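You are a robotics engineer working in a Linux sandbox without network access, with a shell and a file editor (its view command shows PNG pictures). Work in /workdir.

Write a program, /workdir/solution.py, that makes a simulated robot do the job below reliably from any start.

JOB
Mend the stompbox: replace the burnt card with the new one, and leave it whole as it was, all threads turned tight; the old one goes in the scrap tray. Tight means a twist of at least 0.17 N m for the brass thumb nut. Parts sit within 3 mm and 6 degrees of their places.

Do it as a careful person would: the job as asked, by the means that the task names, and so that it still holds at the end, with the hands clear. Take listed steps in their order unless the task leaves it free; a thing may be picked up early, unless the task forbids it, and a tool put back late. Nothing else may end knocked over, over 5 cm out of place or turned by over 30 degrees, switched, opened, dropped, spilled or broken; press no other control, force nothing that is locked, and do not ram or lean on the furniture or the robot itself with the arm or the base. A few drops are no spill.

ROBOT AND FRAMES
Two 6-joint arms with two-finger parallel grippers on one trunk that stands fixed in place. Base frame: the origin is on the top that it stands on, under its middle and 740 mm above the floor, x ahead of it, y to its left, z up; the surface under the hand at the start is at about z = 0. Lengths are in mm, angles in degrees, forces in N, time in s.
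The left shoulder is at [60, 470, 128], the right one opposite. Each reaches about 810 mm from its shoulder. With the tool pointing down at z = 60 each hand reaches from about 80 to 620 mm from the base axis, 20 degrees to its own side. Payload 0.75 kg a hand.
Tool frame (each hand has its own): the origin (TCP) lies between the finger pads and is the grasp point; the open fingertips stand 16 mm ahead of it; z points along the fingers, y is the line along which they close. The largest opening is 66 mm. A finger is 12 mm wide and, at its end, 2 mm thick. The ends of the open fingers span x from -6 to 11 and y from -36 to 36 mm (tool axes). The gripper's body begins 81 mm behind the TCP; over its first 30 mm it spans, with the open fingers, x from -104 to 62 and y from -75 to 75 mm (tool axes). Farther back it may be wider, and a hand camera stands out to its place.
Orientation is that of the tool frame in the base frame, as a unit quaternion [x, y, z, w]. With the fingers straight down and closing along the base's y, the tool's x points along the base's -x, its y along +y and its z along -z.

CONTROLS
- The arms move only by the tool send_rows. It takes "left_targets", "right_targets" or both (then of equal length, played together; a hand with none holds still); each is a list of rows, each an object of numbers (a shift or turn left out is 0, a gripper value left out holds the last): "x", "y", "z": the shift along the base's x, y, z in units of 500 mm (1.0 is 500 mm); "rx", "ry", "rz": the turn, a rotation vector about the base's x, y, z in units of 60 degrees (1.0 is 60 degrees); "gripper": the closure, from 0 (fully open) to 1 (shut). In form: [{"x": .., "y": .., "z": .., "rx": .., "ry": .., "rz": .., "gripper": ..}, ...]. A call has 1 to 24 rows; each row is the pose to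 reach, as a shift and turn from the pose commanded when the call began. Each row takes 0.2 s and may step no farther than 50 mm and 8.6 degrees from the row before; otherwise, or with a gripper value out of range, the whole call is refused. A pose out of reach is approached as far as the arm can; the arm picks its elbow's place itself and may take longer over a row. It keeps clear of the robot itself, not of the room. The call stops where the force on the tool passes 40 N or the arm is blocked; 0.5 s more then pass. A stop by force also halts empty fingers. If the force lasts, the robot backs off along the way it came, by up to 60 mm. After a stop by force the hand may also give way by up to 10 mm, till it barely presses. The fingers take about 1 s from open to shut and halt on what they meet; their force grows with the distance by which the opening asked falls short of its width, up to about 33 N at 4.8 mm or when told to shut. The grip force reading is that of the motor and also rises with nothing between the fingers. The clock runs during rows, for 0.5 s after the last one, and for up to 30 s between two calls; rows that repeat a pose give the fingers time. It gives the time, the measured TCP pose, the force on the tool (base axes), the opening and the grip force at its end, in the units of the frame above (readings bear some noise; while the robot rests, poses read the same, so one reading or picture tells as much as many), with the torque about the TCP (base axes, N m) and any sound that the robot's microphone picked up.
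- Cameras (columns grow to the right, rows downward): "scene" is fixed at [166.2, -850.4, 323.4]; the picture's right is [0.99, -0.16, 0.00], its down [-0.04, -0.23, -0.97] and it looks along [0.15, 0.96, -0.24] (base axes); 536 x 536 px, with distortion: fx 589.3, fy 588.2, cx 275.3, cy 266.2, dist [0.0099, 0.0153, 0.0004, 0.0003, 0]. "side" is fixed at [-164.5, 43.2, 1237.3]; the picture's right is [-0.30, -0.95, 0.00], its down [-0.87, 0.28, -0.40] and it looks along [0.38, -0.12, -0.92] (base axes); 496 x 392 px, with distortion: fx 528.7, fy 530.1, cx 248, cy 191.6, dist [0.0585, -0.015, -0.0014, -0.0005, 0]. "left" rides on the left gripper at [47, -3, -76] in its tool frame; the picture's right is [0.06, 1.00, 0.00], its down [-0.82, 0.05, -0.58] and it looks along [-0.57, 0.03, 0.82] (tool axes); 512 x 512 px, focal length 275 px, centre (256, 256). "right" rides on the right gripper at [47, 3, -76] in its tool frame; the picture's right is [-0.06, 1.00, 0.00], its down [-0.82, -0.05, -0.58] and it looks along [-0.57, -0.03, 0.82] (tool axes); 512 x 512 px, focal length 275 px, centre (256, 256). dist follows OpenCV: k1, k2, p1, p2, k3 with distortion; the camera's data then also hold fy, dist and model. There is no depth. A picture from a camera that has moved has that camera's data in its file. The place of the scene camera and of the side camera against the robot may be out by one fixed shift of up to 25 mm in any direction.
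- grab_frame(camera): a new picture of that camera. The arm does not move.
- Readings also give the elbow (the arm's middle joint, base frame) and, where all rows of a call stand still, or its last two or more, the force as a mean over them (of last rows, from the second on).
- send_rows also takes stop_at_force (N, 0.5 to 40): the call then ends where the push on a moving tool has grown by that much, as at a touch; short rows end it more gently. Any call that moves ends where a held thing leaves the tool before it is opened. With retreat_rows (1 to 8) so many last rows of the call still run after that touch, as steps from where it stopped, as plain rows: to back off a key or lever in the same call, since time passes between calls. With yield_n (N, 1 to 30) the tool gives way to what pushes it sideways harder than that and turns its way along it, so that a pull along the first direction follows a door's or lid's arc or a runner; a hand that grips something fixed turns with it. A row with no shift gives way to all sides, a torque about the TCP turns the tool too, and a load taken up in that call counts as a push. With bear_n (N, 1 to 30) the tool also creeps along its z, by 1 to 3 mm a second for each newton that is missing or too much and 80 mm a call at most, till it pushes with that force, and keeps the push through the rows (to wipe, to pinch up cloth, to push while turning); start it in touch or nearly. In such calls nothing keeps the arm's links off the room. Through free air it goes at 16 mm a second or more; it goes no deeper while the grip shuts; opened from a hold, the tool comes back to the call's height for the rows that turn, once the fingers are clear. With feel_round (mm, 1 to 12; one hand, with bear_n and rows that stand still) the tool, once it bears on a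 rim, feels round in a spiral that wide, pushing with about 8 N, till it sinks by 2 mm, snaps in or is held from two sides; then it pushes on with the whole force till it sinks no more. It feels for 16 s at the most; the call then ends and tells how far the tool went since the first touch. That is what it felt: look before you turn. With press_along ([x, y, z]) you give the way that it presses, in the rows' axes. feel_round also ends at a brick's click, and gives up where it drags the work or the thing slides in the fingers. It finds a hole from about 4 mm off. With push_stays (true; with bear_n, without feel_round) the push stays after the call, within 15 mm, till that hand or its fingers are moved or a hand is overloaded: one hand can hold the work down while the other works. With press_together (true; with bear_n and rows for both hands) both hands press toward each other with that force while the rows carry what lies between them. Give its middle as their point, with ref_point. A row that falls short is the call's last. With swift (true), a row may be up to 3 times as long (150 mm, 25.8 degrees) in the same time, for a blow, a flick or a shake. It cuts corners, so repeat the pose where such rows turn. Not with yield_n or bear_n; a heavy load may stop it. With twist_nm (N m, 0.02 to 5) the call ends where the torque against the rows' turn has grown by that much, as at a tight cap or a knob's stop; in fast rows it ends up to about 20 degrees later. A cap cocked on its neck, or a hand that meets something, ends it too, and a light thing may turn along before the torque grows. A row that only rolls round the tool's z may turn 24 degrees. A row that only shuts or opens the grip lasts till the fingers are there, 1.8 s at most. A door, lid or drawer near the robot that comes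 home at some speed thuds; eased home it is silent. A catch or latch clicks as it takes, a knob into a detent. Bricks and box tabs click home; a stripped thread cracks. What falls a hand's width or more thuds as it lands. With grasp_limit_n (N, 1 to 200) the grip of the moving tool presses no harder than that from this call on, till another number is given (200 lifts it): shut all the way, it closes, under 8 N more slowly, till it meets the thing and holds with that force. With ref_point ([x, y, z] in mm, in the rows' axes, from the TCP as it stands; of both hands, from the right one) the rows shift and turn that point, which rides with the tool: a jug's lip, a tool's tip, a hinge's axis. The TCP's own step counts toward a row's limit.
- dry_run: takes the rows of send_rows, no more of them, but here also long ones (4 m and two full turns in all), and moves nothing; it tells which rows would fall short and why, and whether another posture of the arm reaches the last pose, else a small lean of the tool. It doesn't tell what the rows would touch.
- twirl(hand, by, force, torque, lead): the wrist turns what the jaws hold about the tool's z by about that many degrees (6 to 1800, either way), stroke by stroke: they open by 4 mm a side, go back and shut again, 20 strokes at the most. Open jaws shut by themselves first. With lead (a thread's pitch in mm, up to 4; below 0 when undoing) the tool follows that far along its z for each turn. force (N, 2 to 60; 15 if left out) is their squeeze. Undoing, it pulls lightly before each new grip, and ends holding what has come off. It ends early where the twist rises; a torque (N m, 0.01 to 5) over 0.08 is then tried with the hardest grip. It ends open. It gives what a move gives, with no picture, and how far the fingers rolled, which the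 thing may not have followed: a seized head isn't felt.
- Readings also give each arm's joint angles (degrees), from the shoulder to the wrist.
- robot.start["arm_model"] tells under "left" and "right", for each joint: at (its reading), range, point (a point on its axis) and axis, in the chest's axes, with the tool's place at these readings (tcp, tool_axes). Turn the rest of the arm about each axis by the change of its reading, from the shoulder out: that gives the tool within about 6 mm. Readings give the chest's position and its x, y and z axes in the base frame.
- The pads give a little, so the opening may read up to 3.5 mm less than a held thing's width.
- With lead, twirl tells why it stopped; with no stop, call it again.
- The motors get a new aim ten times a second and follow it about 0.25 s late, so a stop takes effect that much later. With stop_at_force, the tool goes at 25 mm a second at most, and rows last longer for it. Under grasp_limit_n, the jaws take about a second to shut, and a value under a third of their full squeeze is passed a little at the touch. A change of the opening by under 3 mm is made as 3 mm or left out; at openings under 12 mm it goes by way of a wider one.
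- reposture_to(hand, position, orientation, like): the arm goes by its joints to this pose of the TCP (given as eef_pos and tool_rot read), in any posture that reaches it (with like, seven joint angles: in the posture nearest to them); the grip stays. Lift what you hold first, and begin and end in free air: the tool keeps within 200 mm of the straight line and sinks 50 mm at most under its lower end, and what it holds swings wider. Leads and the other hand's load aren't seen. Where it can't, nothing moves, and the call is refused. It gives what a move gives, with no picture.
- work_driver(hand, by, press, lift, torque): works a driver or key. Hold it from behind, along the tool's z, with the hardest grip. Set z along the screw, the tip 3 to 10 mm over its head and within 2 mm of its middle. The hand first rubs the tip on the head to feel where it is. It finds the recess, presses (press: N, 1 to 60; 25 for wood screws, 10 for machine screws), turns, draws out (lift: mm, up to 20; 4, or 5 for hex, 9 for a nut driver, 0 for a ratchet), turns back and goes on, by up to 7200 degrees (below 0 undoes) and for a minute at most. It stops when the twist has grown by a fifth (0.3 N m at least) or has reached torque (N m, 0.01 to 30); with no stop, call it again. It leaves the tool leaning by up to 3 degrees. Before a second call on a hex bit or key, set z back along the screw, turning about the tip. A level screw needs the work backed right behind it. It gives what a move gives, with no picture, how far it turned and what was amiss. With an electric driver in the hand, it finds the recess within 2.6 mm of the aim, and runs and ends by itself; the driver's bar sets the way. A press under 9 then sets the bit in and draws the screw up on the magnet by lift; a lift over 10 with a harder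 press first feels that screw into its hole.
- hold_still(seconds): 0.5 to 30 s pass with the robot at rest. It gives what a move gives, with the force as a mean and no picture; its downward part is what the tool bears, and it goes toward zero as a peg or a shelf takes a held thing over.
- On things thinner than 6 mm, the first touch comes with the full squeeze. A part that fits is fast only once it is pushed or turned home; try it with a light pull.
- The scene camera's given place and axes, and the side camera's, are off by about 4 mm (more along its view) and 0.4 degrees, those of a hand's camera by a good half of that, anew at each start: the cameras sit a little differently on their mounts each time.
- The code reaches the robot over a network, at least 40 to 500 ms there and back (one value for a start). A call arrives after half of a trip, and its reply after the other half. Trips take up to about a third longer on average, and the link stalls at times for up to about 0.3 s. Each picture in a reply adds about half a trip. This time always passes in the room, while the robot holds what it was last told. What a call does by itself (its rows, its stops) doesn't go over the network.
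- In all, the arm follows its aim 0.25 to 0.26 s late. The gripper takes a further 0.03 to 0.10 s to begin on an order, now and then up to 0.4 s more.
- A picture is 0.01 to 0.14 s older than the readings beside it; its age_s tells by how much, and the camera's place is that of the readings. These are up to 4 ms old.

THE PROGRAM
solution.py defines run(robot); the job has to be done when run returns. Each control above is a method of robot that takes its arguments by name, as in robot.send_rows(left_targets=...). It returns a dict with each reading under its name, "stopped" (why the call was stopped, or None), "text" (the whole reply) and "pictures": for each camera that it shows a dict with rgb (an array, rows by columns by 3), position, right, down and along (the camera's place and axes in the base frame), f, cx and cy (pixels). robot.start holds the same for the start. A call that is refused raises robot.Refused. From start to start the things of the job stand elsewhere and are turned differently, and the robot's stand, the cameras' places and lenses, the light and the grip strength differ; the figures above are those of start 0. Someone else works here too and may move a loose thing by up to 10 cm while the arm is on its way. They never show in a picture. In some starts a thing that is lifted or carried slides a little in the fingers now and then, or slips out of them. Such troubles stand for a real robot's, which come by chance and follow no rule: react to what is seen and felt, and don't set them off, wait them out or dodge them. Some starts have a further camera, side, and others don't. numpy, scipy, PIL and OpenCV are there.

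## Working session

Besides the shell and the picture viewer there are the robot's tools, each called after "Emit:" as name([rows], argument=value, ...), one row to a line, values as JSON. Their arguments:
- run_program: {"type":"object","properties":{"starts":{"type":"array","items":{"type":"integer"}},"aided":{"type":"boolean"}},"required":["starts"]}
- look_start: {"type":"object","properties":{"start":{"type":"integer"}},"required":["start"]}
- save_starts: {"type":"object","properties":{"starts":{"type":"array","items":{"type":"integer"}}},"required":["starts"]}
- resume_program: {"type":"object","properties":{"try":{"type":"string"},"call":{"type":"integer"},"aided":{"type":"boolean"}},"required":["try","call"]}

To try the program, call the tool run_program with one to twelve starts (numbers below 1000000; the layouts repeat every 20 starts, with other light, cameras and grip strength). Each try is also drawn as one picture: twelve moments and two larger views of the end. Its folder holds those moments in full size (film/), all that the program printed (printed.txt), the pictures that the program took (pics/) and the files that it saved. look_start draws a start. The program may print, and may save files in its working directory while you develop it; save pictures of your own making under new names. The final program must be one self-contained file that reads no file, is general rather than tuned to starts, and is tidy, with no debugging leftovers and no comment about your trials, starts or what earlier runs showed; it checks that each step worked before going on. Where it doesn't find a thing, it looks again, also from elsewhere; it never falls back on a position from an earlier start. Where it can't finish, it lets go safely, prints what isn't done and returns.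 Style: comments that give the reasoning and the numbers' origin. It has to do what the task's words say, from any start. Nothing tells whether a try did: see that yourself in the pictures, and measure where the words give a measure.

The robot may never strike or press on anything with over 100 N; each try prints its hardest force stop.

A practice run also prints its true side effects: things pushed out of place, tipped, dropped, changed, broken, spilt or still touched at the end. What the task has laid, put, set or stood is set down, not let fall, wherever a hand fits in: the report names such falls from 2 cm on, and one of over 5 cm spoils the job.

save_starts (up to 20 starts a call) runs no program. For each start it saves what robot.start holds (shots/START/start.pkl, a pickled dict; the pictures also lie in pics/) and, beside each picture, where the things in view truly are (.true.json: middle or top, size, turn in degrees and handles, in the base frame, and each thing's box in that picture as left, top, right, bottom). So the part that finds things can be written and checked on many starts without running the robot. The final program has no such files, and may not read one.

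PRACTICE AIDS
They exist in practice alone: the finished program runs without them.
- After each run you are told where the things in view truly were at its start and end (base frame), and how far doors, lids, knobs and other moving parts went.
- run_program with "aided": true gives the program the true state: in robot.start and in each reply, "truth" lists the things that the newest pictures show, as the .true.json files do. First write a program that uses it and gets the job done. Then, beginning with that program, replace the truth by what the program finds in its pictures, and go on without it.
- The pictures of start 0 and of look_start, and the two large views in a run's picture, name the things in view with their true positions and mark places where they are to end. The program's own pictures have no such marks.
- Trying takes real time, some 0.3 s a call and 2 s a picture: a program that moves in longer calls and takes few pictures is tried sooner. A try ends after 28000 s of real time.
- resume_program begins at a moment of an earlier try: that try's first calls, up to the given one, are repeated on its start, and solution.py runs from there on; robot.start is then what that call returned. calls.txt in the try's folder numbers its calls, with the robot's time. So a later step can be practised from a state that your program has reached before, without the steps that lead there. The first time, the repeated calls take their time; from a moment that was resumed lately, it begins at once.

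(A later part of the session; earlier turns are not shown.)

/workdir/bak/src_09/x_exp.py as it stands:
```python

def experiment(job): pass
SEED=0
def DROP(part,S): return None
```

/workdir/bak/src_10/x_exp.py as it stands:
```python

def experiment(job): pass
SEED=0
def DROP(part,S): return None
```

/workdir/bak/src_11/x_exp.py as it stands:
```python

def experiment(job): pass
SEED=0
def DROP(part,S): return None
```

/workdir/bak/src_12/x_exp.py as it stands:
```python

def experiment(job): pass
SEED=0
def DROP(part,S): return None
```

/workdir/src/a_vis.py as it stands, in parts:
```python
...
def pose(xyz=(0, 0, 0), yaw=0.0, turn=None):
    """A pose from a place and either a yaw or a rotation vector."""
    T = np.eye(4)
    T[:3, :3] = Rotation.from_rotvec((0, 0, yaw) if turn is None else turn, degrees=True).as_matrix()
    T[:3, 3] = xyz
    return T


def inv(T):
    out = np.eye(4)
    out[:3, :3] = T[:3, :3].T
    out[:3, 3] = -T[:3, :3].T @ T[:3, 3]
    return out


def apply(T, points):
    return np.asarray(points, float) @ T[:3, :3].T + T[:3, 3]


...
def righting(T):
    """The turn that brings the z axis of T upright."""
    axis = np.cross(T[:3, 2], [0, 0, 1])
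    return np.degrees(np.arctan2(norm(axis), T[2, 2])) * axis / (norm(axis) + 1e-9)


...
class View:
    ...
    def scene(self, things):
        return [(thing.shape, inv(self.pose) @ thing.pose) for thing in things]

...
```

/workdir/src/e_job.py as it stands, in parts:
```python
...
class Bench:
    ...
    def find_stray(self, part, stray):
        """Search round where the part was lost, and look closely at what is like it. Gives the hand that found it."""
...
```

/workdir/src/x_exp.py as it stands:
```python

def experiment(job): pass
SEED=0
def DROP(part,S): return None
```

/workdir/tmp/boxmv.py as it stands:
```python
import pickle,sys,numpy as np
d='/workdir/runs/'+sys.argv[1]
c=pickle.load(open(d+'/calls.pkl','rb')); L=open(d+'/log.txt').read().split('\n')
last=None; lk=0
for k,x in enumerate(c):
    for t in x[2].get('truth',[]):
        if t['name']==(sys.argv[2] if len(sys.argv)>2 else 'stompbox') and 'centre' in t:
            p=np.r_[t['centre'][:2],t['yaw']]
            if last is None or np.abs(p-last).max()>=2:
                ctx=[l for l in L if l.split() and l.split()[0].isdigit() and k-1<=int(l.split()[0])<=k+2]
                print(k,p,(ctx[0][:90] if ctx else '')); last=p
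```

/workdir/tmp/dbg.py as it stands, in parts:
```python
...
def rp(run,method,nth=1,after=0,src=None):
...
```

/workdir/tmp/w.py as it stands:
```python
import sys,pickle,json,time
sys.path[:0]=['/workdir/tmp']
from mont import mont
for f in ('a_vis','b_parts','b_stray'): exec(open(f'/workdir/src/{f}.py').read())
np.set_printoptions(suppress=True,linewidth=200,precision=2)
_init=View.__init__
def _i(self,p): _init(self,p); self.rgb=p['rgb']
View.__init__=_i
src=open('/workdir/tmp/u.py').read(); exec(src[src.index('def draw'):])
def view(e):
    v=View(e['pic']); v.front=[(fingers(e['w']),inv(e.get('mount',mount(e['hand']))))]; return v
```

```bash
cd /workdir && awk '$1>=276 && $1<=392' runs/052_start182/log.txt | grep -v "   lower" | cut -c1-210; python tmp/boxmv.py 052_start182 "stompbox cover" | awk '$1>190 && $1<560' | cut -c1-40 | tr '\n' ';'
```

```text
277 ===== plug in the new card t=497
277 grip left 0 cost 0
280   #36 l saw stompbox 0.94 423 at [187.9   -6.66   1.05] -90.3 moved [-0.44  0.18 -0.08 -0.04] lean [0.48 1.18] spare 63
282   #37 l saw stompbox 0.95 463 at [187.63  -7.02   1.16] -90.4 moved [ 0.04  0.21  0.   -0.01] lean [0.25 1.12] spare 73
282    align [-1.25 -1.03  2.59  0.13  0.06  0.01]
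284   #38 l saw cover 0.98 442 at [318.36  19.01   1.13] -90.5 moved [-0.58  0.07 -0.45 -0.06] lean [0.28 1.11] spare 47
286   #39 LOST TRACK cover 0.22 127
286   #39 NOT FOUND cover 30 None
286 SETBACK the cover was lost from sight
290   #40 coarse cover 0.49 [316.87 -37.2   31.98] tilt 77
295 tray score 0.96
295   #42 r saw scrap tray 0.00 0 at [ 326.06 -190.14    0.  ] -76.0 moved [-0. 16. -0. -4.] lean [0.35 0.87] spare 38
295   #42 NOT FOUND burnt card 30 None
297   #43 NOT FOUND burnt card 30 None
297   #43 close cover 0.51 [318.27 -27.78  20.91] tilt 178 (np.float64(0.9826589595375722), 170)
297   stray at [316.47 -28.    38.81] tilt 179 room 11 reach 511
297   truth  [293.04 -37.33 161.42] f [-5.1, -7.8, -3.6] tq 0.06 w 65.9 0.2 q6 62.2 lag -0.18  
297 any grip cost 291 52 tilt 50 against 130 squeeze 0
301   #44 follow 0.18 [-3.83 20.63  0.  ]
301    exact [ 2.9  13.79 -4.34 -0.57  5.98 -0.82]
310 hold cover 53.2
312   #45 held cover 0.00 0 moved [ 0.13  0.02 -0.01  0.03 -0.2  -0.03] at [-27.78   1.36  12.83] sd [1.5  1.5  1.32 1.98 1.19 2.  ]
312 park tilt 129.02500297716043 50 left 79.02500298801033
312 free place cover [330. -10.] -84 worth 845 in box [  2.1  142.34]
312 carry [(0, 54), (np.int64(0), 54), (np.int64(0), 66), (np.int64(4), 66), (np.int64(4), 78), (np.int64(9), 78), (np.int64(9), 90), (np.int64(12), 90), (np.int64(12), 102), (np.int64(16), 102), (np.int64(16),
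327   #46 held cover 0.11 12 moved [-5.21  3.1   0.55  4.95 -0.69 -4.61] at [-33.11   4.45  13.39] sd [4.99 5.   4.65 1.38 3.82 5.93]
343 SETBACK the cover met nothing to stand on
344 park tilt 129.02500298848128 50 left 79.02500298801033
344 free place cover [330. -10.] -84 worth 828 in box [  2.1  142.34]
344 carry [(0, 126)] 3
347   #47 held cover 0.26 27 moved [-5.89  2.78  0.86  4.68  0.82 -3.9 ] at [-33.8    4.13  13.7 ] sd [4.99 5.   4.63 1.17 3.93 5.88]
364 SETBACK the cover met nothing to stand on
365 park tilt 129.02500298827215 50 left 79.02500298801029
365 free place cover [330. -10.] -85 worth 829 in box [  2.1  142.34]
365 carry [(0, 126)] 3
368   #48 held cover 0.26 27 moved [-6.2   2.56  0.98  4.39  1.51 -3.48] at [-34.11   3.9   13.82] sd [4.98 5.   4.62 1.29 3.99 5.86]
388   #49 NOT FOUND cover 30 None
388 SETBACK the cover doesn't stand where it was set down
390 tray score 0.64
390   #50 r saw scrap tray 0.00 0 at [ 322.18 -191.11    0.  ] -68.0 moved [-0. -4.  0.  8.] lean [0.35 0.87] spare 6
390   #50 NOT FOUND burnt card 30 None
390   #50 coarse cover 0.41 [337.16 -45.72  52.64] tilt 65
285 [318. -33. -93.] 284   #38 l saw cov;306 [320. -32. -93.] ;314 [322. -31. -93.] ;315 [ 323.  -27. -105.] ;317 [ 324.  -21. -118.] ;319 [ 326.  -19. -124.] ;321 [ 326.  -16. -131.] ;322 [ 329.  -15. -131.] ;323 [ 329.  -12. -137.] ;325 [328.   1. -71.] 327   #46 held cove;326 [328.   2. -75.] 327   #46 held cove;328 [327.   1. -72.] 327   #46 held cove;333 [328.   2. -74.] 332    lower [-0.9 ;334 [327.   0. -72.] 333    lower [0.2 1;337 [328.   2. -73.] 336    lower [-0.2 ;339 [326.   2. -72.] 338    lower [ 0.7 ;341 [328.   3. -72.] 340    lower [-0.5 ;344 [329.   5. -72.] 343    lower [0.8 3;346 [327.   1. -69.] 347   #47 held cove;350 [329.   2. -69.] 350    lower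 [ 0.3 ;353 [329.   3. -71.] 352    lower [ 0.6 ;355 [328.   3. -69.] 354    lower [0.3 0;356 [329.   4. -72.] 355    lower [-0.2 ;357 [330.   3. -70.] 356    lower [0.4 1;358 [329.   5. -72.] 357    lower [ 1.1 ;359 [329.   4. -70.] 358    lower [1.  1;360 [330.   4. -72.] 359    lower [ 0.4 ;362 [328.   3. -73.] 361    lower [0.4 1;365 [331.   6. -74.] 364    lower [0.9 1;366 [329.   6. -74.] 365 park tilt 129.0;367 [328.   1. -71.] 368   #48 held cove;372 [329.   3. -70.] 371    lower [0.8 0;374 [330.   2. -72.] 373    lower [0.4 1;377 [328.   1. -70.] 376    lower [ 0.1 ;378 [329.   2. -72.] 377    lower [-0.7 ;381 [331.   4. -73.] 380    lower [1.7 2;382 [331.   5. -75.] 381    lower [1.7 2;383 [332.   5. -73.] 382    lower [2.7 3;384 [332.   5. -75.] 383    lower [3.2 3;386 [332.  -6. -82.] 388   #49 NOT FOUND;387 [336. -46. -84.] 388   #49 NOT FOUND;407 [333. -46. -85.] 407 hold cover 52.1;410 [331. -47. -84.] 409   #55 held cove;411 [332. -50. -83.] ;412 [331. -48. -81.] ;414 [333. -47. -78.] ;415 [334. -44. -78.] ;416 [335. -45. -76.] ;418 [340. -33. 180.] 420   #56 held cove;419 [342. -33. 178.] 420   #56 held cove;423 [342. -35. 176.] 424    lower [0.6 1;424 [342. -33. 178.] 424    lower [0.6 1;427 [ 343.  -32. -179.] 426    lower [0.;428 [ 343.  -30. -177.] 427    lower [1.;429 [ 353.  -29. -178.] 431   #57 NOT FO;430 [ 353.  -29. -176.] 431   #57 NOT FO;432 [370. -28. -56.] 431   #57 NOT FOUND;458 [370. -28.  91.] 458 hold cover 51.6;459 [370. -29.  94.] 458 hold cover 51.6;461 [371. -30. 129.] 460   #63 held cove;462 [363. -28.  75.] ;463 [364. -28.  78.] ;464 [344. -13.  87.] ;465 [334.  -6.  93.] ;467 [328.   3.  97.] ;471 [329.   2.  95.] 470   #64 held cove;472 [329.   0.  94.] 473    lower [-0.5 ;480 [324.   0.  93.] 482   #65 r saw cov;506 [326.   1.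  93.] 505   #73 held cove;507 [311.  -2. 114.] ;508 [312.   0. 114.] ;509 [ 270.   -4. -177.] ;512 [224.  -7. -93.] ;517 [224.  -5. -93.] 517    lower [ 0.4 ;
```

```bash
cd /workdir/tmp && cat dbg.py && cat vs.py | head -40 && python vs.py "[('052_start182',[39,40,41,42,43,44])]" 3 420
```

```text
"""rp(run, method, nth): replay a run offline with the solution of that run until the nth call of a Bench method; gives (job,args)."""
import sys,os,pickle,numpy as np
def rp(run,method,nth=1,after=0,src=None):
    os.makedirs('/tmp/rp',exist_ok=True); os.chdir('/tmp/rp')
    G={'__name__':'sol'}; exec(open(src or '/workdir/runs/%s/solution.py'%run).read(),G)
    class Refused(Exception): pass
    class Stop(BaseException): pass
    class Dummy:
        start=None
    Dummy.Refused=Refused
    R=G['Rec'](Dummy(),run,10**6); G['ROBOT'][0]=R; got=[]; cls=G['Job']; orig=getattr(cls,method); cnt=[0]
    def hook(self,*a,**k):
        if R.k>after:
            cnt[0]+=1
            if cnt[0]==nth: got.append((self,a)); raise Stop
        return orig(self,*a,**k)
    setattr(cls,method,hook); cls.withdraw=lambda self:None
    try: G['_run'](R)
    except Stop: pass
    setattr(cls,method,orig)
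    return G,got[0][0],got[0][1]
from w import *
SH={'thumb nut':NUT_WHOLE,'cover':COVER,'new card':NEW_CARD,'burnt card':BURNT_CARD}
ims=[]; sz=int(sys.argv[3]) if len(sys.argv)>3 else 300
for run,ks in eval(sys.argv[1]):
    L=pickle.load(open('/workdir/runs/%s/log.pkl'%run,'rb'))
    for k in ks:
        e=L[k]; v=view(e); im=v.rgb[...,::-1].copy()
        for j,(n,T) in enumerate(e.get('stray',[])):
            eye=inv(T)[:3,3]
            for s in SH[n]:
                fc=s.normals@eye>s.offsets; m=fc[s.faces[:,0]]|fc[s.faces[:,1]]
                if len(s.low)==20: m&=np.arange(60)<40
                for a,b in zip(s.starts[m],s.ends[m]):
                    p,q=[tuple(np.rint(np.clip(v.pixels(apply(T,x)),-3e3,3e3)*8).astype(int)) for x in (a,b)]; cv2.line(im,p,q,[(255,255,0),(0,255,0)][j%2],1,cv2.LINE_AA,3)
        im=cv2.resize(im,(sz,sz),interpolation=cv2.INTER_AREA); cv2.putText(im,'%d'%k,(3,15),0,0.5,(0,255,255),1); ims.append(im)
show(ims,int(sys.argv[2]))
```

View /workdir/tmp/v.png

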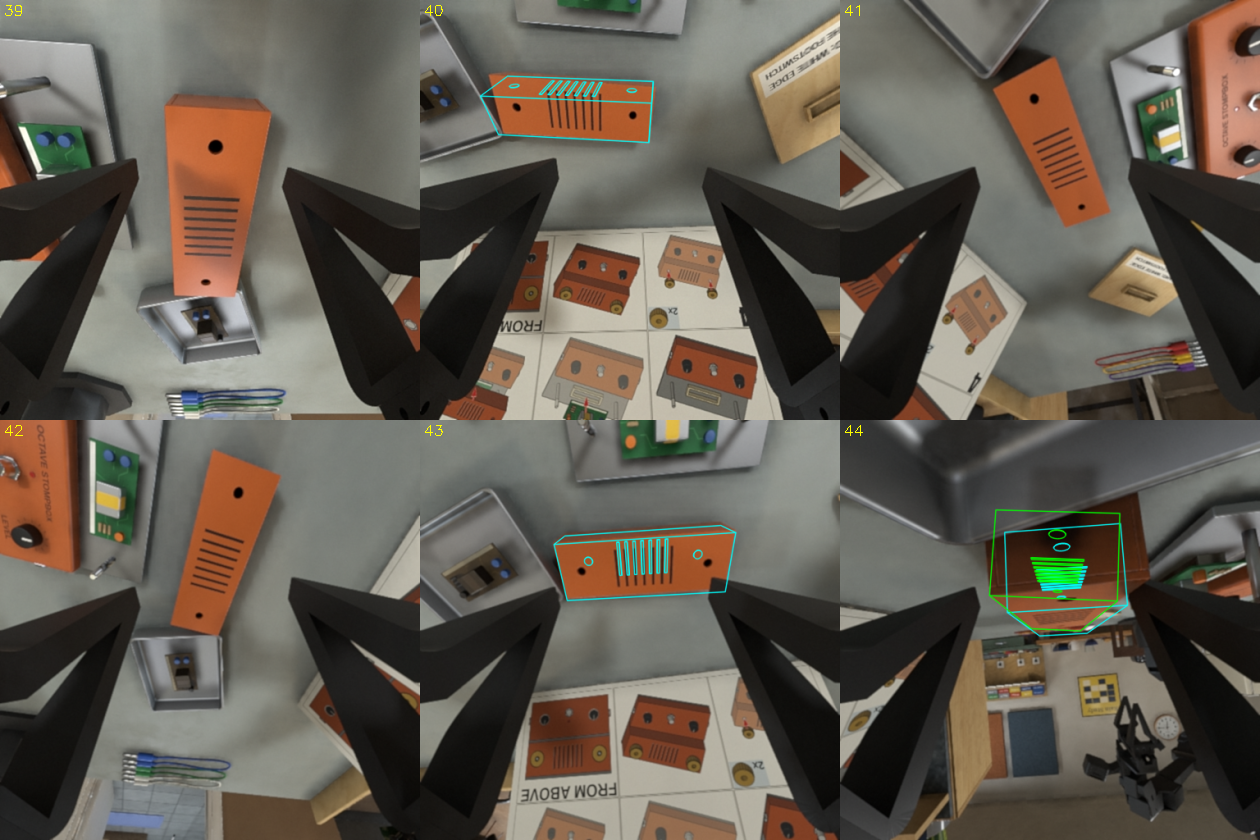

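```bash
cd /workdir/tmp && grep -n "def sharpen" -A14 ../src/b_parts.py | cut -c1-200; cat > t72.py <<'EOF'
from dbg import *
G,job,a=rp('052_start182','find_stray',1)
globals().update({k:v for k,v in G.items() if k not in('__name__','run')})
V=G['Vented']; orig=G['Thing'].sharpen
def sharpen(self,views,starts,others):
    pickle.dump(([ (v.pose) for v in views],starts),open('/tmp/rp/st.pkl','wb'))
    for i,view in enumerate(views):
        for j,start in enumerate(starts):
            fit=self.fit(view,inv(view.pose)@start,(10,7,5,3,2),(6,6,6,12,12,8),view.scene(others))
            W=view.pose@fit.T
            if fit.share>0.55: print(i,j,'%.2f'%fit.share,fit.count,'tilt %.0f'%norm(righting(W)),apply(W,self.middle).round(),'worth %.0f'%(fit.share**2*fit.count*(1+0.1*W[2,2])))
    return orig(self,views,starts,others)
G['Thing'].sharpen=sharpen
job.find_stray(*a); print(norm(righting(a[0].pose)))
EOF
python t72.py
```

```text
117:    def sharpen(self, views, starts, others):
118-        """The pose whose edges fit best in any of the pictures, from any of these starts, or None if none fits."""
119-        most, T = 0, None
120-        for view, start in product(views, starts):
121-            fit = self.fit(view, inv(view.pose) @ start, (10, 7, 5, 3, 2), (6, 6, 6, 12, 12, 8), view.scene(others))
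122-            # The cover has the same outline either way up, so upright counts for a little more.
123-            worth = fit.share ** 2 * fit.count * (1 + 0.1 * (view.pose @ fit.T)[2, 2])
124-            if fit.share > 0.7 and fit.count > 60 and worth > most:
125-                most, T = worth, view.pose @ fit.T
126-                self.dbg = fit.share, fit.count  #D
127-        return T
128-
129-    def resolve(self, views, T, others):
130-        """Make a pose exact that was found by colours alone; these often mistake one face for another.
131-
Setback: the cover was lost from sight.
Not done: put the cover back; tighten the first nut; tighten the second nut; see that the burnt card is still in the tray.
0 0 0.91 175 tilt 177 [316. -30.  20.] worth 131
0 1 0.92 176 tilt 178 [316. -31.  20.] worth 133
0 2 0.92 179 tilt 178 [315. -31.  20.] worth 137
0 3 0.59 103 tilt 89 [322. -31.  13.] worth 35
0 4 0.65 242 tilt 1 [315. -31.  20.] worth 112
0 10 0.64 244 tilt 1 [315. -31.  21.] worth 110
0 11 0.67 257 tilt 5 [316. -31.  20.] worth 128
0 12 0.65 249 tilt 1 [315. -31.  21.] worth 115
0 13 0.67 244 tilt 1 [315. -31.  20.] worth 121
0 14 0.64 244 tilt 9 [317. -31.  20.] worth 109
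0 15 0.64 247 tilt 1 [315. -31.  21.] worth 112
0 16 0.67 244 tilt 1 [315. -31.  20.] worth 122
0 17 0.66 251 tilt 7 [317. -31.  20.] worth 119
0 18 0.67 225 tilt 2 [315. -31.  20.] worth 111
1 0 0.99 136 tilt 180 [318. -28.  21.] worth 121
1 1 0.99 136 tilt 173 [320. -28.  19.] worth 121
1 2 0.86 145 tilt 178 [318. -28.  21.] worth 96
1 3 0.58 76 tilt 98 [314. -28.  22.] worth 25
1 4 0.59 214 tilt 2 [319. -28.  20.] worth 82
1 5 0.58 75 tilt 83 [314. -28.  20.] worth 25
1 11 0.57 207 tilt 3 [319. -28.  20.] worth 75
1 12 0.55 219 tilt 3 [318. -28.  20.] worth 74
1 13 0.59 213 tilt 2 [319. -28.  20.] worth 81
1 14 0.60 217 tilt 3 [319. -28.  20.] worth 85
1 15 0.56 220 tilt 3 [318. -28.  20.] worth 75
1 17 0.59 213 tilt 3 [319. -28.  20.] worth 81
1 18 0.57 225 tilt 2 [318. -28.  20.] worth 81
2 0 0.98 169 tilt 179 [316. -28.  19.] worth 145
2 1 0.98 170 tilt 179 [316. -28.  19.] worth 148
2 2 0.98 169 tilt 179 [316. -28.  19.] worth 145
2 10 0.55 219 tilt 1 [316. -28.  20.] worth 73
2 13 0.55 219 tilt 1 [316. -28.  20.] worth 73
2 16 0.55 220 tilt 1 [316. -28.  20.] worth 74
179.23908953609168
```

```bash
cd /workdir; ls; wc -l src/*.py; ls runs | tail -20; cat build.sh
```

```text
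__pycache__
bak
build.sh
dev
pics
runs
shots
solution.py
src
start0
tmp
   366 src/a_vis.py
   226 src/b_parts.py
   141 src/b_stray.py
   199 src/c_arm.py
   252 src/d_hand.py
   372 src/e_job.py
   299 src/e_mend.py
     4 src/x_exp.py
    64 src/z_dev.py
  1923 total
051_start156
051_start157
051_start158
051_start159
051_start161
051_start169
051_start172
051_start173
052_start180
052_start181
052_start182
052_start183
052_start184
052_start185
052_start186
052_start187
052_start188
052_start189
052_start190
052_start191
#!/bin/bash
# build.sh final | build.sh dev [RUN CALL]
cd /workdir
if [ "$1" = final ]; then cat src/[a-e]_*.py | grep -v '#D$' > solution.py
else cat src/[a-e]_*.py src/x_exp.py src/z_dev.py > solution.py
  if [ -n "$2" ]; then echo "REPLAY=('$2',$3)" >> solution.py; else echo "REPLAY=()" >> solution.py; fi
fi
python -m py_compile solution.py && wc -l solution.py
```

```bash
cd /workdir; cat src/b_parts.py
```

```text
# ---------------------------------------------------------------- the parts (mm, measured in close pictures)

def fingers(opening):
    """The two fingertips in the tool's frame, and a rough bound on the rest of the fingers."""
    rings = np.array([[[-48, 9, -70], [34, 9, -70], [34, 66, -70], [-48, 66, -70]],
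                      [[-15.7, 4.2, -24], [15.8, 4.2, -24], [15.8, 24.1, -24], [-15.7, 24.1, -24]],
                      [[-0.7, 0, 16], [9.1, 0, 16], [9.1, 2.2, 16], [-0.7, 2.2, 16]]]) + [0, opening / 2, 0]
    shape = []
    for side in (-1, 1):
        root, middle, tip = (rings * [1, side, 1])[:, ::side]
        shape += [Solid(root, middle, 'unknown'), Solid(middle, tip, 'black')]
    return shape


# The box's frame lies on the table under its middle, with x along it and y from the footswitch to the cover.
BODY = [block(0, -30.07, 149.8, 65.6, 12, 24.4, 'orange'), block(0, -30.07, 149.8, 65.6, 24.4, 27.4, 'orange', bevel=3),
        block(0, 0, 150, 126, 5, 9, 'plate', 0), block(0, 2.8, 150, 0.4, 9, 20, 'unknown'),
        drum(0, -39, 8, 5, 27, 42, 'unknown')]
SOCKET = []
for sign in (-1, 1):
    BODY += [drum(47.05 * sign, -30.05, 9, 8.4, 27.4, 40, 'black'), drum(56 * sign, 33, 3.3, 3.3, 9, 57, 'unknown'),
             block(47.05 * sign, -26.05, 1.5, 7.3, 40, 40.05, 'white', 2)]
    SOCKET += [block(0, 33 + 7.1 * sign, 57, 2.7, 14.8, 16, 'cream', 2),
               block(27.1 * sign, 33, 2.7, 11.5, 14.8, 16, 'cream', 2)]
# The gap between body and cover is too dark to show an edge.
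GAP = [block(0, 5, 150, 8, 9, 11.5, 'unknown')]

# Each loose part's frame lies under its middle, with the axes that it has on the box.
COVER = [block(0, 0, 150, 51.8, 1, 37.8, 'orange')] + [drum(x, 0, 4.2, 4.2, 37.8, 38, 'unknown') for x in (-56, 56)]
COVER += [block(x, 0, 2.4, 33.8, 37.8, 38, 'black', 2) for x in range(-24, 25, 8)]
# The nut's knurled side mirrors what it stands on, so it shows against the bench but not against the cover.
NUT = [drum(0, 0, 12.5, 12.5, 4.2, 14.2, 'tarnish', 3), drum(0, 0, 12.5, 12.1, 14.2, 16.5, 'brass')]
NUT_TOP = [drum(0, 0, 12.1, 12.1, 16.4, 16.5, 'brass'), drum(0, 0, 12.5, 12.5, 4.2, 15, 'unknown')]
NUT_FACE = NUT_TOP + [drum(0, 0, 3, 3, 16.5, 16.6, 'bore')]
NUT_WHOLE = [drum(0, 0, 8.4, 8.4, 0, 5, 'brass'), drum(0, 0, 12.4, 12.4, 5, 16.5, 'brass'),
             drum(0, 0, 3, 3, -0.1, 16.6, 'bore')]
STUD = [drum(0, 0, 3, 3, 0, 9.2, 'plate'), drum(0, 0, 3, 2.2, 9.2, 10, 'plate'), drum(0, 0, 5, 5, 0, 0.2, 'unknown')]
BOTH_CARDS = [block(0, 2.1, 21.7, 17.7, 9.7, 25.2, 'unknown'), block(0, 0, 50.3, 10.3, 0, 8.1, 'black', 2)]
BOTH_CARDS += [drum(-28.1, y, 3.4, 3.4, 9.7, 16.5, 'blue', 3) for y in (-1.9, 10.2)]
NEW_CARD = BOTH_CARDS + [block(0, 0, 70, 36, 8.1, 9.7, 'green'), block(0, -15.7, 66.4, 3.5, 9.7, 9.75, 'white', 3),
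                         block(0, 2.1, 21.7, 17.7, 25.2, 25.3, 'pale', 2),
                         block(0, 2.1, 9.1, 17.9, 25.3, 25.5, 'yellow', 3),
                         drum(28.1, 9.2, 3.5, 3.5, 9.7, 16.1, 'orange', 3)]
BURNT_CARD = BOTH_CARDS + [block(0, 0, 70, 36, 8.1, 9.7, 'burnt'), block(0, -15.7, 66.4, 3.5, 9.7, 9.75, 'singed', 2)]
BOARD = [block(0, -12, 129.8, 119.8, -9.7, -0.7, 'wood')]
TRAY = [block(0, y, 140, 6, 0, 25, 'unknown') for y in (-52, 52)] + [block(0, 0, 140, 110, 0, 4, 'table')]
TRAY += [block(x, 0, 6, 110, 0, 25, 'unknown') for x in (-67, 67)]

# A card is taken by its transformer, or by its connector if it lies upside down. The first grip is the usual one.
CARD_GRIPS = [((0, 2.1, 20), (0, 1, 0), 17.7), ((0, 2.1, 20), (1, 0, 0), 21.7), ((0, 0, -2.5), (1, 0, 0), 50.3)]
COVER_GRIPS = [((x, 0, 29), (0, 1, 0), 52) for x in (0, -25, 25, -55, 55)]
COVER_GRIPS += [((0, y, 19.4), (0, 0, 1), 37) for y in (-18, 18)]
NUT_GRIPS = [((0, 0, z), (np.cos(a), np.sin(a), 0), 25) for z in (11.5, 7.5) for a in np.radians(range(0, 180, 10))]

SEAT = pose((0, 33, 9))
NUT_SEATS = [pose((x, 33, 47)) for x in (-56, 56)]


class Thing:
    """A part, and its pose as a hand last saw it.

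    period is the turn after which it looks the same (0 if round), least the share of its outline that has to be found.
    A loose part also has its whole shape, and its grips: each a point, the axis to close along, and the width.
    """

    def __init__(self, name, shape, colours, period=360, least=0.62, whole=None, grips=()):
        self.name, self.colours, self.period, self.least = name, colours, period, least
        self.whole, self.grips = whole or shape, grips
        self.pose, self.sighting, self.astray = None, None, False
        self.reshape(shape)

    def reshape(self, shape):
        self.shape = shape
        self.spots = {name: spots for name, spots in swatches(shape, self.colours).items() if len(spots)}
        corners = np.vstack([solid.starts for solid in shape])
        self.low, self.high = corners.min(axis=0), corners.max(axis=0)
        self.middle = (self.low + self.high) / 2
        self.pivot = np.r_[self.middle[:2], 0.3 * self.low[2] + 0.7 * self.high[2]]
        self.size = norm((self.high - self.low)[:2]) / 2
        self.bounds = self.low + np.mgrid[0:1:7j, 0:1:3j, 0:2].reshape(3, -1).T * (self.high - self.low)

    def gaps(self, points):
        """How far these points lie outside the part's footprint."""
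        local = apply(inv(self.pose), points)[..., :2]
        beyond = np.maximum(self.low[:2] - local, local - self.high[:2])
        return np.where(beyond.max(axis=-1) > 0, norm(np.maximum(beyond, 0), axis=-1), beyond.max(axis=-1))

    def fit(self, view, T, reaches, slack=(8, 8, 8, 4, 4, 6), others=()):
        # A round top says little about its tilt and nothing about its turn.
        slack = slack if self.period else (*slack[:3], 0.7, 0.7, 0.01)
        return view.fit(self.shape, T, slack, reaches, self.pivot, others)

    def believes(self, fit):
        return fit.share >= self.least and fit.count >= 35 and fit.spread[:2].max() < 1.5

    def find(self, view, T, radius):
        """The fit of the part within radius of T, or None. The nearest and cheapest guesses come first."""
        step = max(1.5, self.size / 30)

        def refined(T):
            return [self.fit(view, near, (12, 8, 5, 3, 2))
                    for _, near in view.search(self.spots, T, 8 * step, 12 * bool(self.period), step)[:1]]

        fits = [self.fit(view, T, (6, 4, 2))]
        if fits[0].share < 0.85 or not self.believes(fits[0]):
            fits += refined(T)
        if not any(map(self.believes, fits)):
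            # Colours mislead where the picture cuts the part off, so the edges alone get a wider try too.
            fits.append(self.fit(view, T, (20, 12, 8, 5, 3, 2)))
            wide = self.period / 2 if radius > 50 else 15 * bool(self.period)
            for _, place in view.search(self.spots, T, radius, wide, max(4.0, 3 * step)):
                fits += [fit for yaw in range(0, self.period or 1, 90) for fit in refined(place @ pose(yaw=yaw))]
        return max(filter(self.believes, fits), key=lambda fit: fit.share * fit.count, default=None)

    def sharpen(self, views, starts, others):
        """The pose whose edges fit best in any of the pictures, from any of these starts, or None if none fits."""
        most, T = 0, None
        for view, start in product(views, starts):
            fit = self.fit(view, inv(view.pose) @ start, (10, 7, 5, 3, 2), (6, 6, 6, 12, 12, 8), view.scene(others))
            # The cover has the same outline either way up, so upright counts for a little more.
            worth = fit.share ** 2 * fit.count * (1 + 0.1 * (view.pose @ fit.T)[2, 2])
            if fit.share > 0.7 and fit.count > 60 and worth > most:
                most, T = worth, view.pose @ fit.T
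                self.dbg = fit.share, fit.count  #D
        return T

    def resolve(self, views, T, others):
        """Make a pose exact that was found by colours alone; these often mistake one face for another.

        A straight fall and other upright poses are tried as well. A card leans by up to 32 degrees on its connector.
        """
        def rolled(T, rolls):
            return [T @ pose(self.middle, turn=(roll, 0, 0)) @ pose(-self.middle) for roll in rolls]

        starts, level = rolled(T, (0, -12, 12, 90, 180, 270)), pose(apply(T, self.middle) - self.middle)
        starts += [raised(levelled(self.pose), -fall) for fall in (10, 25, 40, 55)]
        for view in views:
            for _, near in view.search(self.spots, inv(view.pose) @ level, 40, 90, 3)[:1]:
                for yaw in range(0, self.period, 180):
                    starts += rolled(view.pose @ near @ pose(yaw=yaw), (0, -25, 25))
        return self.sharpen(views, starts, others)


class Nut(Thing):
    def overturned(self, view, T):
        """Upside down, a nut has the same outline, but its hub draws a ring on the top, which is otherwise plain.

        Along a radius the log brightness then kinks by about 0.3, against 0.02. A shadow's edge does that too,
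        but in only a few of the twelve sectors.
        """
        radius, angle = np.meshgrid(np.arange(5.5, 10.1, 0.5), np.radians(range(0, 360, 5)))
        top = np.dstack([radius * np.cos(angle), radius * np.sin(angle), np.full_like(radius, 16.5)])
        light = np.log(view.sample(view.pixels(apply(T, top))).mean(axis=2) + 12).reshape(12, 6, -1).mean(axis=1)
        kinks = np.abs(light[:, 4:] - 2 * light[:, 2:-2] + light[:, :-4]).max(axis=1)
        return np.percentile(kinks, 65) > 0.11

    def find(self, view, T, radius):
        fit = super().find(view, T, radius)
        return None if fit is None or self.overturned(view, fit.T) else fit

    def resolve(self, views, T, others):
        """If its top and its hole fit as level circles, the nut stands one way up or the other; else None."""
        rim, below, shares, overturned = pose(apply(T, (0, 0, 10.3))), pose((0, 0, -10.3)), [], []
        for view in views:
            level = inv(view.pose) @ rim @ below
            fits = [view.fit(NUT_FACE, start, (8, 8, 8, 0.7, 0.7, 0.01), (8, 5, 3, 2), self.pivot, view.scene(others))
                    for _, start in [(0, level), *view.search(self.spots, level, 12, 0, 1.5)[:1]]]
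            fit = max(fits, key=lambda fit: fit.share * fit.count)
            shares.append(fit.share)
            overturned.append(self.overturned(view, fit.T))
        self.dbg = shares, overturned  #D
        # A level nut gets 0.6 to 1, a leaning one up to 0.45.
        return rim @ pose(turn=(180 * (np.mean(overturned) > 0.5), 0, 0)) @ below if np.median(shares) > 0.55 else None


class Vented(Thing):
    """The cover, or the box with it. The vents are 8 mm apart, and a fit can lock on to them one out."""

    def fit(self, view, T, reaches, slack=(8, 8, 8, 4, 4, 6), others=()):
        fit = super().fit(view, T, reaches, slack, others)
        if 0.4 < fit.share < 0.9:
            shifted = [view.fit(self.shape, fit.T @ pose((x, 0, 0)), slack, (5, 3, 2), self.pivot, others)
                       for x in (-8, 8)]
            fit = max([fit, *shifted], key=lambda other: other.share + 0.05 * (other is fit))
        return fit


class Tray(Thing):
    """Its shiny walls have no steady colour, so it is known by four straight, sharp edges.

    A wide search also asks for a plain grey floor between them.
    """

    def find(self, view, T, radius):
        reach = 2 * (radius // 2) + 90
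        y, x = np.mgrid[-reach:reach + 1:2, -reach:reach + 1:2]
        at = view.pixels(apply(T, np.dstack([x, y, np.full_like(x, 25)]))).astype(np.float32)
        # A plan of the rim's plane, at 2 mm a pixel.
        logs, free = (cv2.remap(np.float32(image), at, None, cv2.INTER_LINEAR) for image in (view.logs, view.clear()))
        free = cv2.erode(np.float32(free > 0.9), np.ones((7, 7)))
        vivid = cv2.dilate(np.float32(norm((logs - PALETTE[0])[..., :2], axis=2) > 0.25), np.ones((3, 3)))
        slope = np.dstack([cv2.Sobel(logs[..., 2], -1, *order) for order in ((1, 0), (0, 1))]) / 0.15
        busy = np.maximum(vivid, np.clip(norm(slope, axis=2) - 0.5, 0, 1))

        def mean(image, turn, xs, ys, least):
            kernel = np.zeros((91, 91), np.float32)
            kernel[tuple(np.rint(45 + np.array(list(product(xs, ys))) @ turn.T / 2).astype(int).T[::-1])] = 1
            total, seen = (cv2.filter2D(np.float32(part), -1, kernel / kernel.sum()) for part in (image * free, free))
            return total / np.maximum(seen, least)

        scores, yaws = [], range(-88, 92, 4) if radius > 50 else range(-16, 17, 4)
        for yaw in yaws:
            turn = pose(yaw=yaw)[:2, :2]
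            steep = np.abs(slope @ turn)
            square = np.clip(steep - 2 * steep[..., ::-1] - 0.5, 0, 1)
            edges = cv2.dilate(square, np.ones((3, 3))) * (1 - vivid[..., None])
            scores.append((mean(edges[..., 0], turn, (-69, 69), range(-45, 46), 0.7)
                           + mean(edges[..., 1], turn, range(-60, 61), (-54, 54), 0.7)) / 2
                          - mean(busy, turn, range(-44, 45, 2), range(-30, 31, 2), 0.3) * (radius > 50))
        scores = np.array(scores) * (np.hypot(x, y) <= radius)
        k, row, column = np.unravel_index(scores.argmax(), scores.shape)
        say('tray score %.2f' % scores.max())  #D
        # The tray scores 0.7 to 1, the leaflet's panels and the box's plate up to 0.5.
        return Fit(T @ pose((x[row, column], y[row, column], 0), yaws[k])) if scores.max() > 0.6 else None
```

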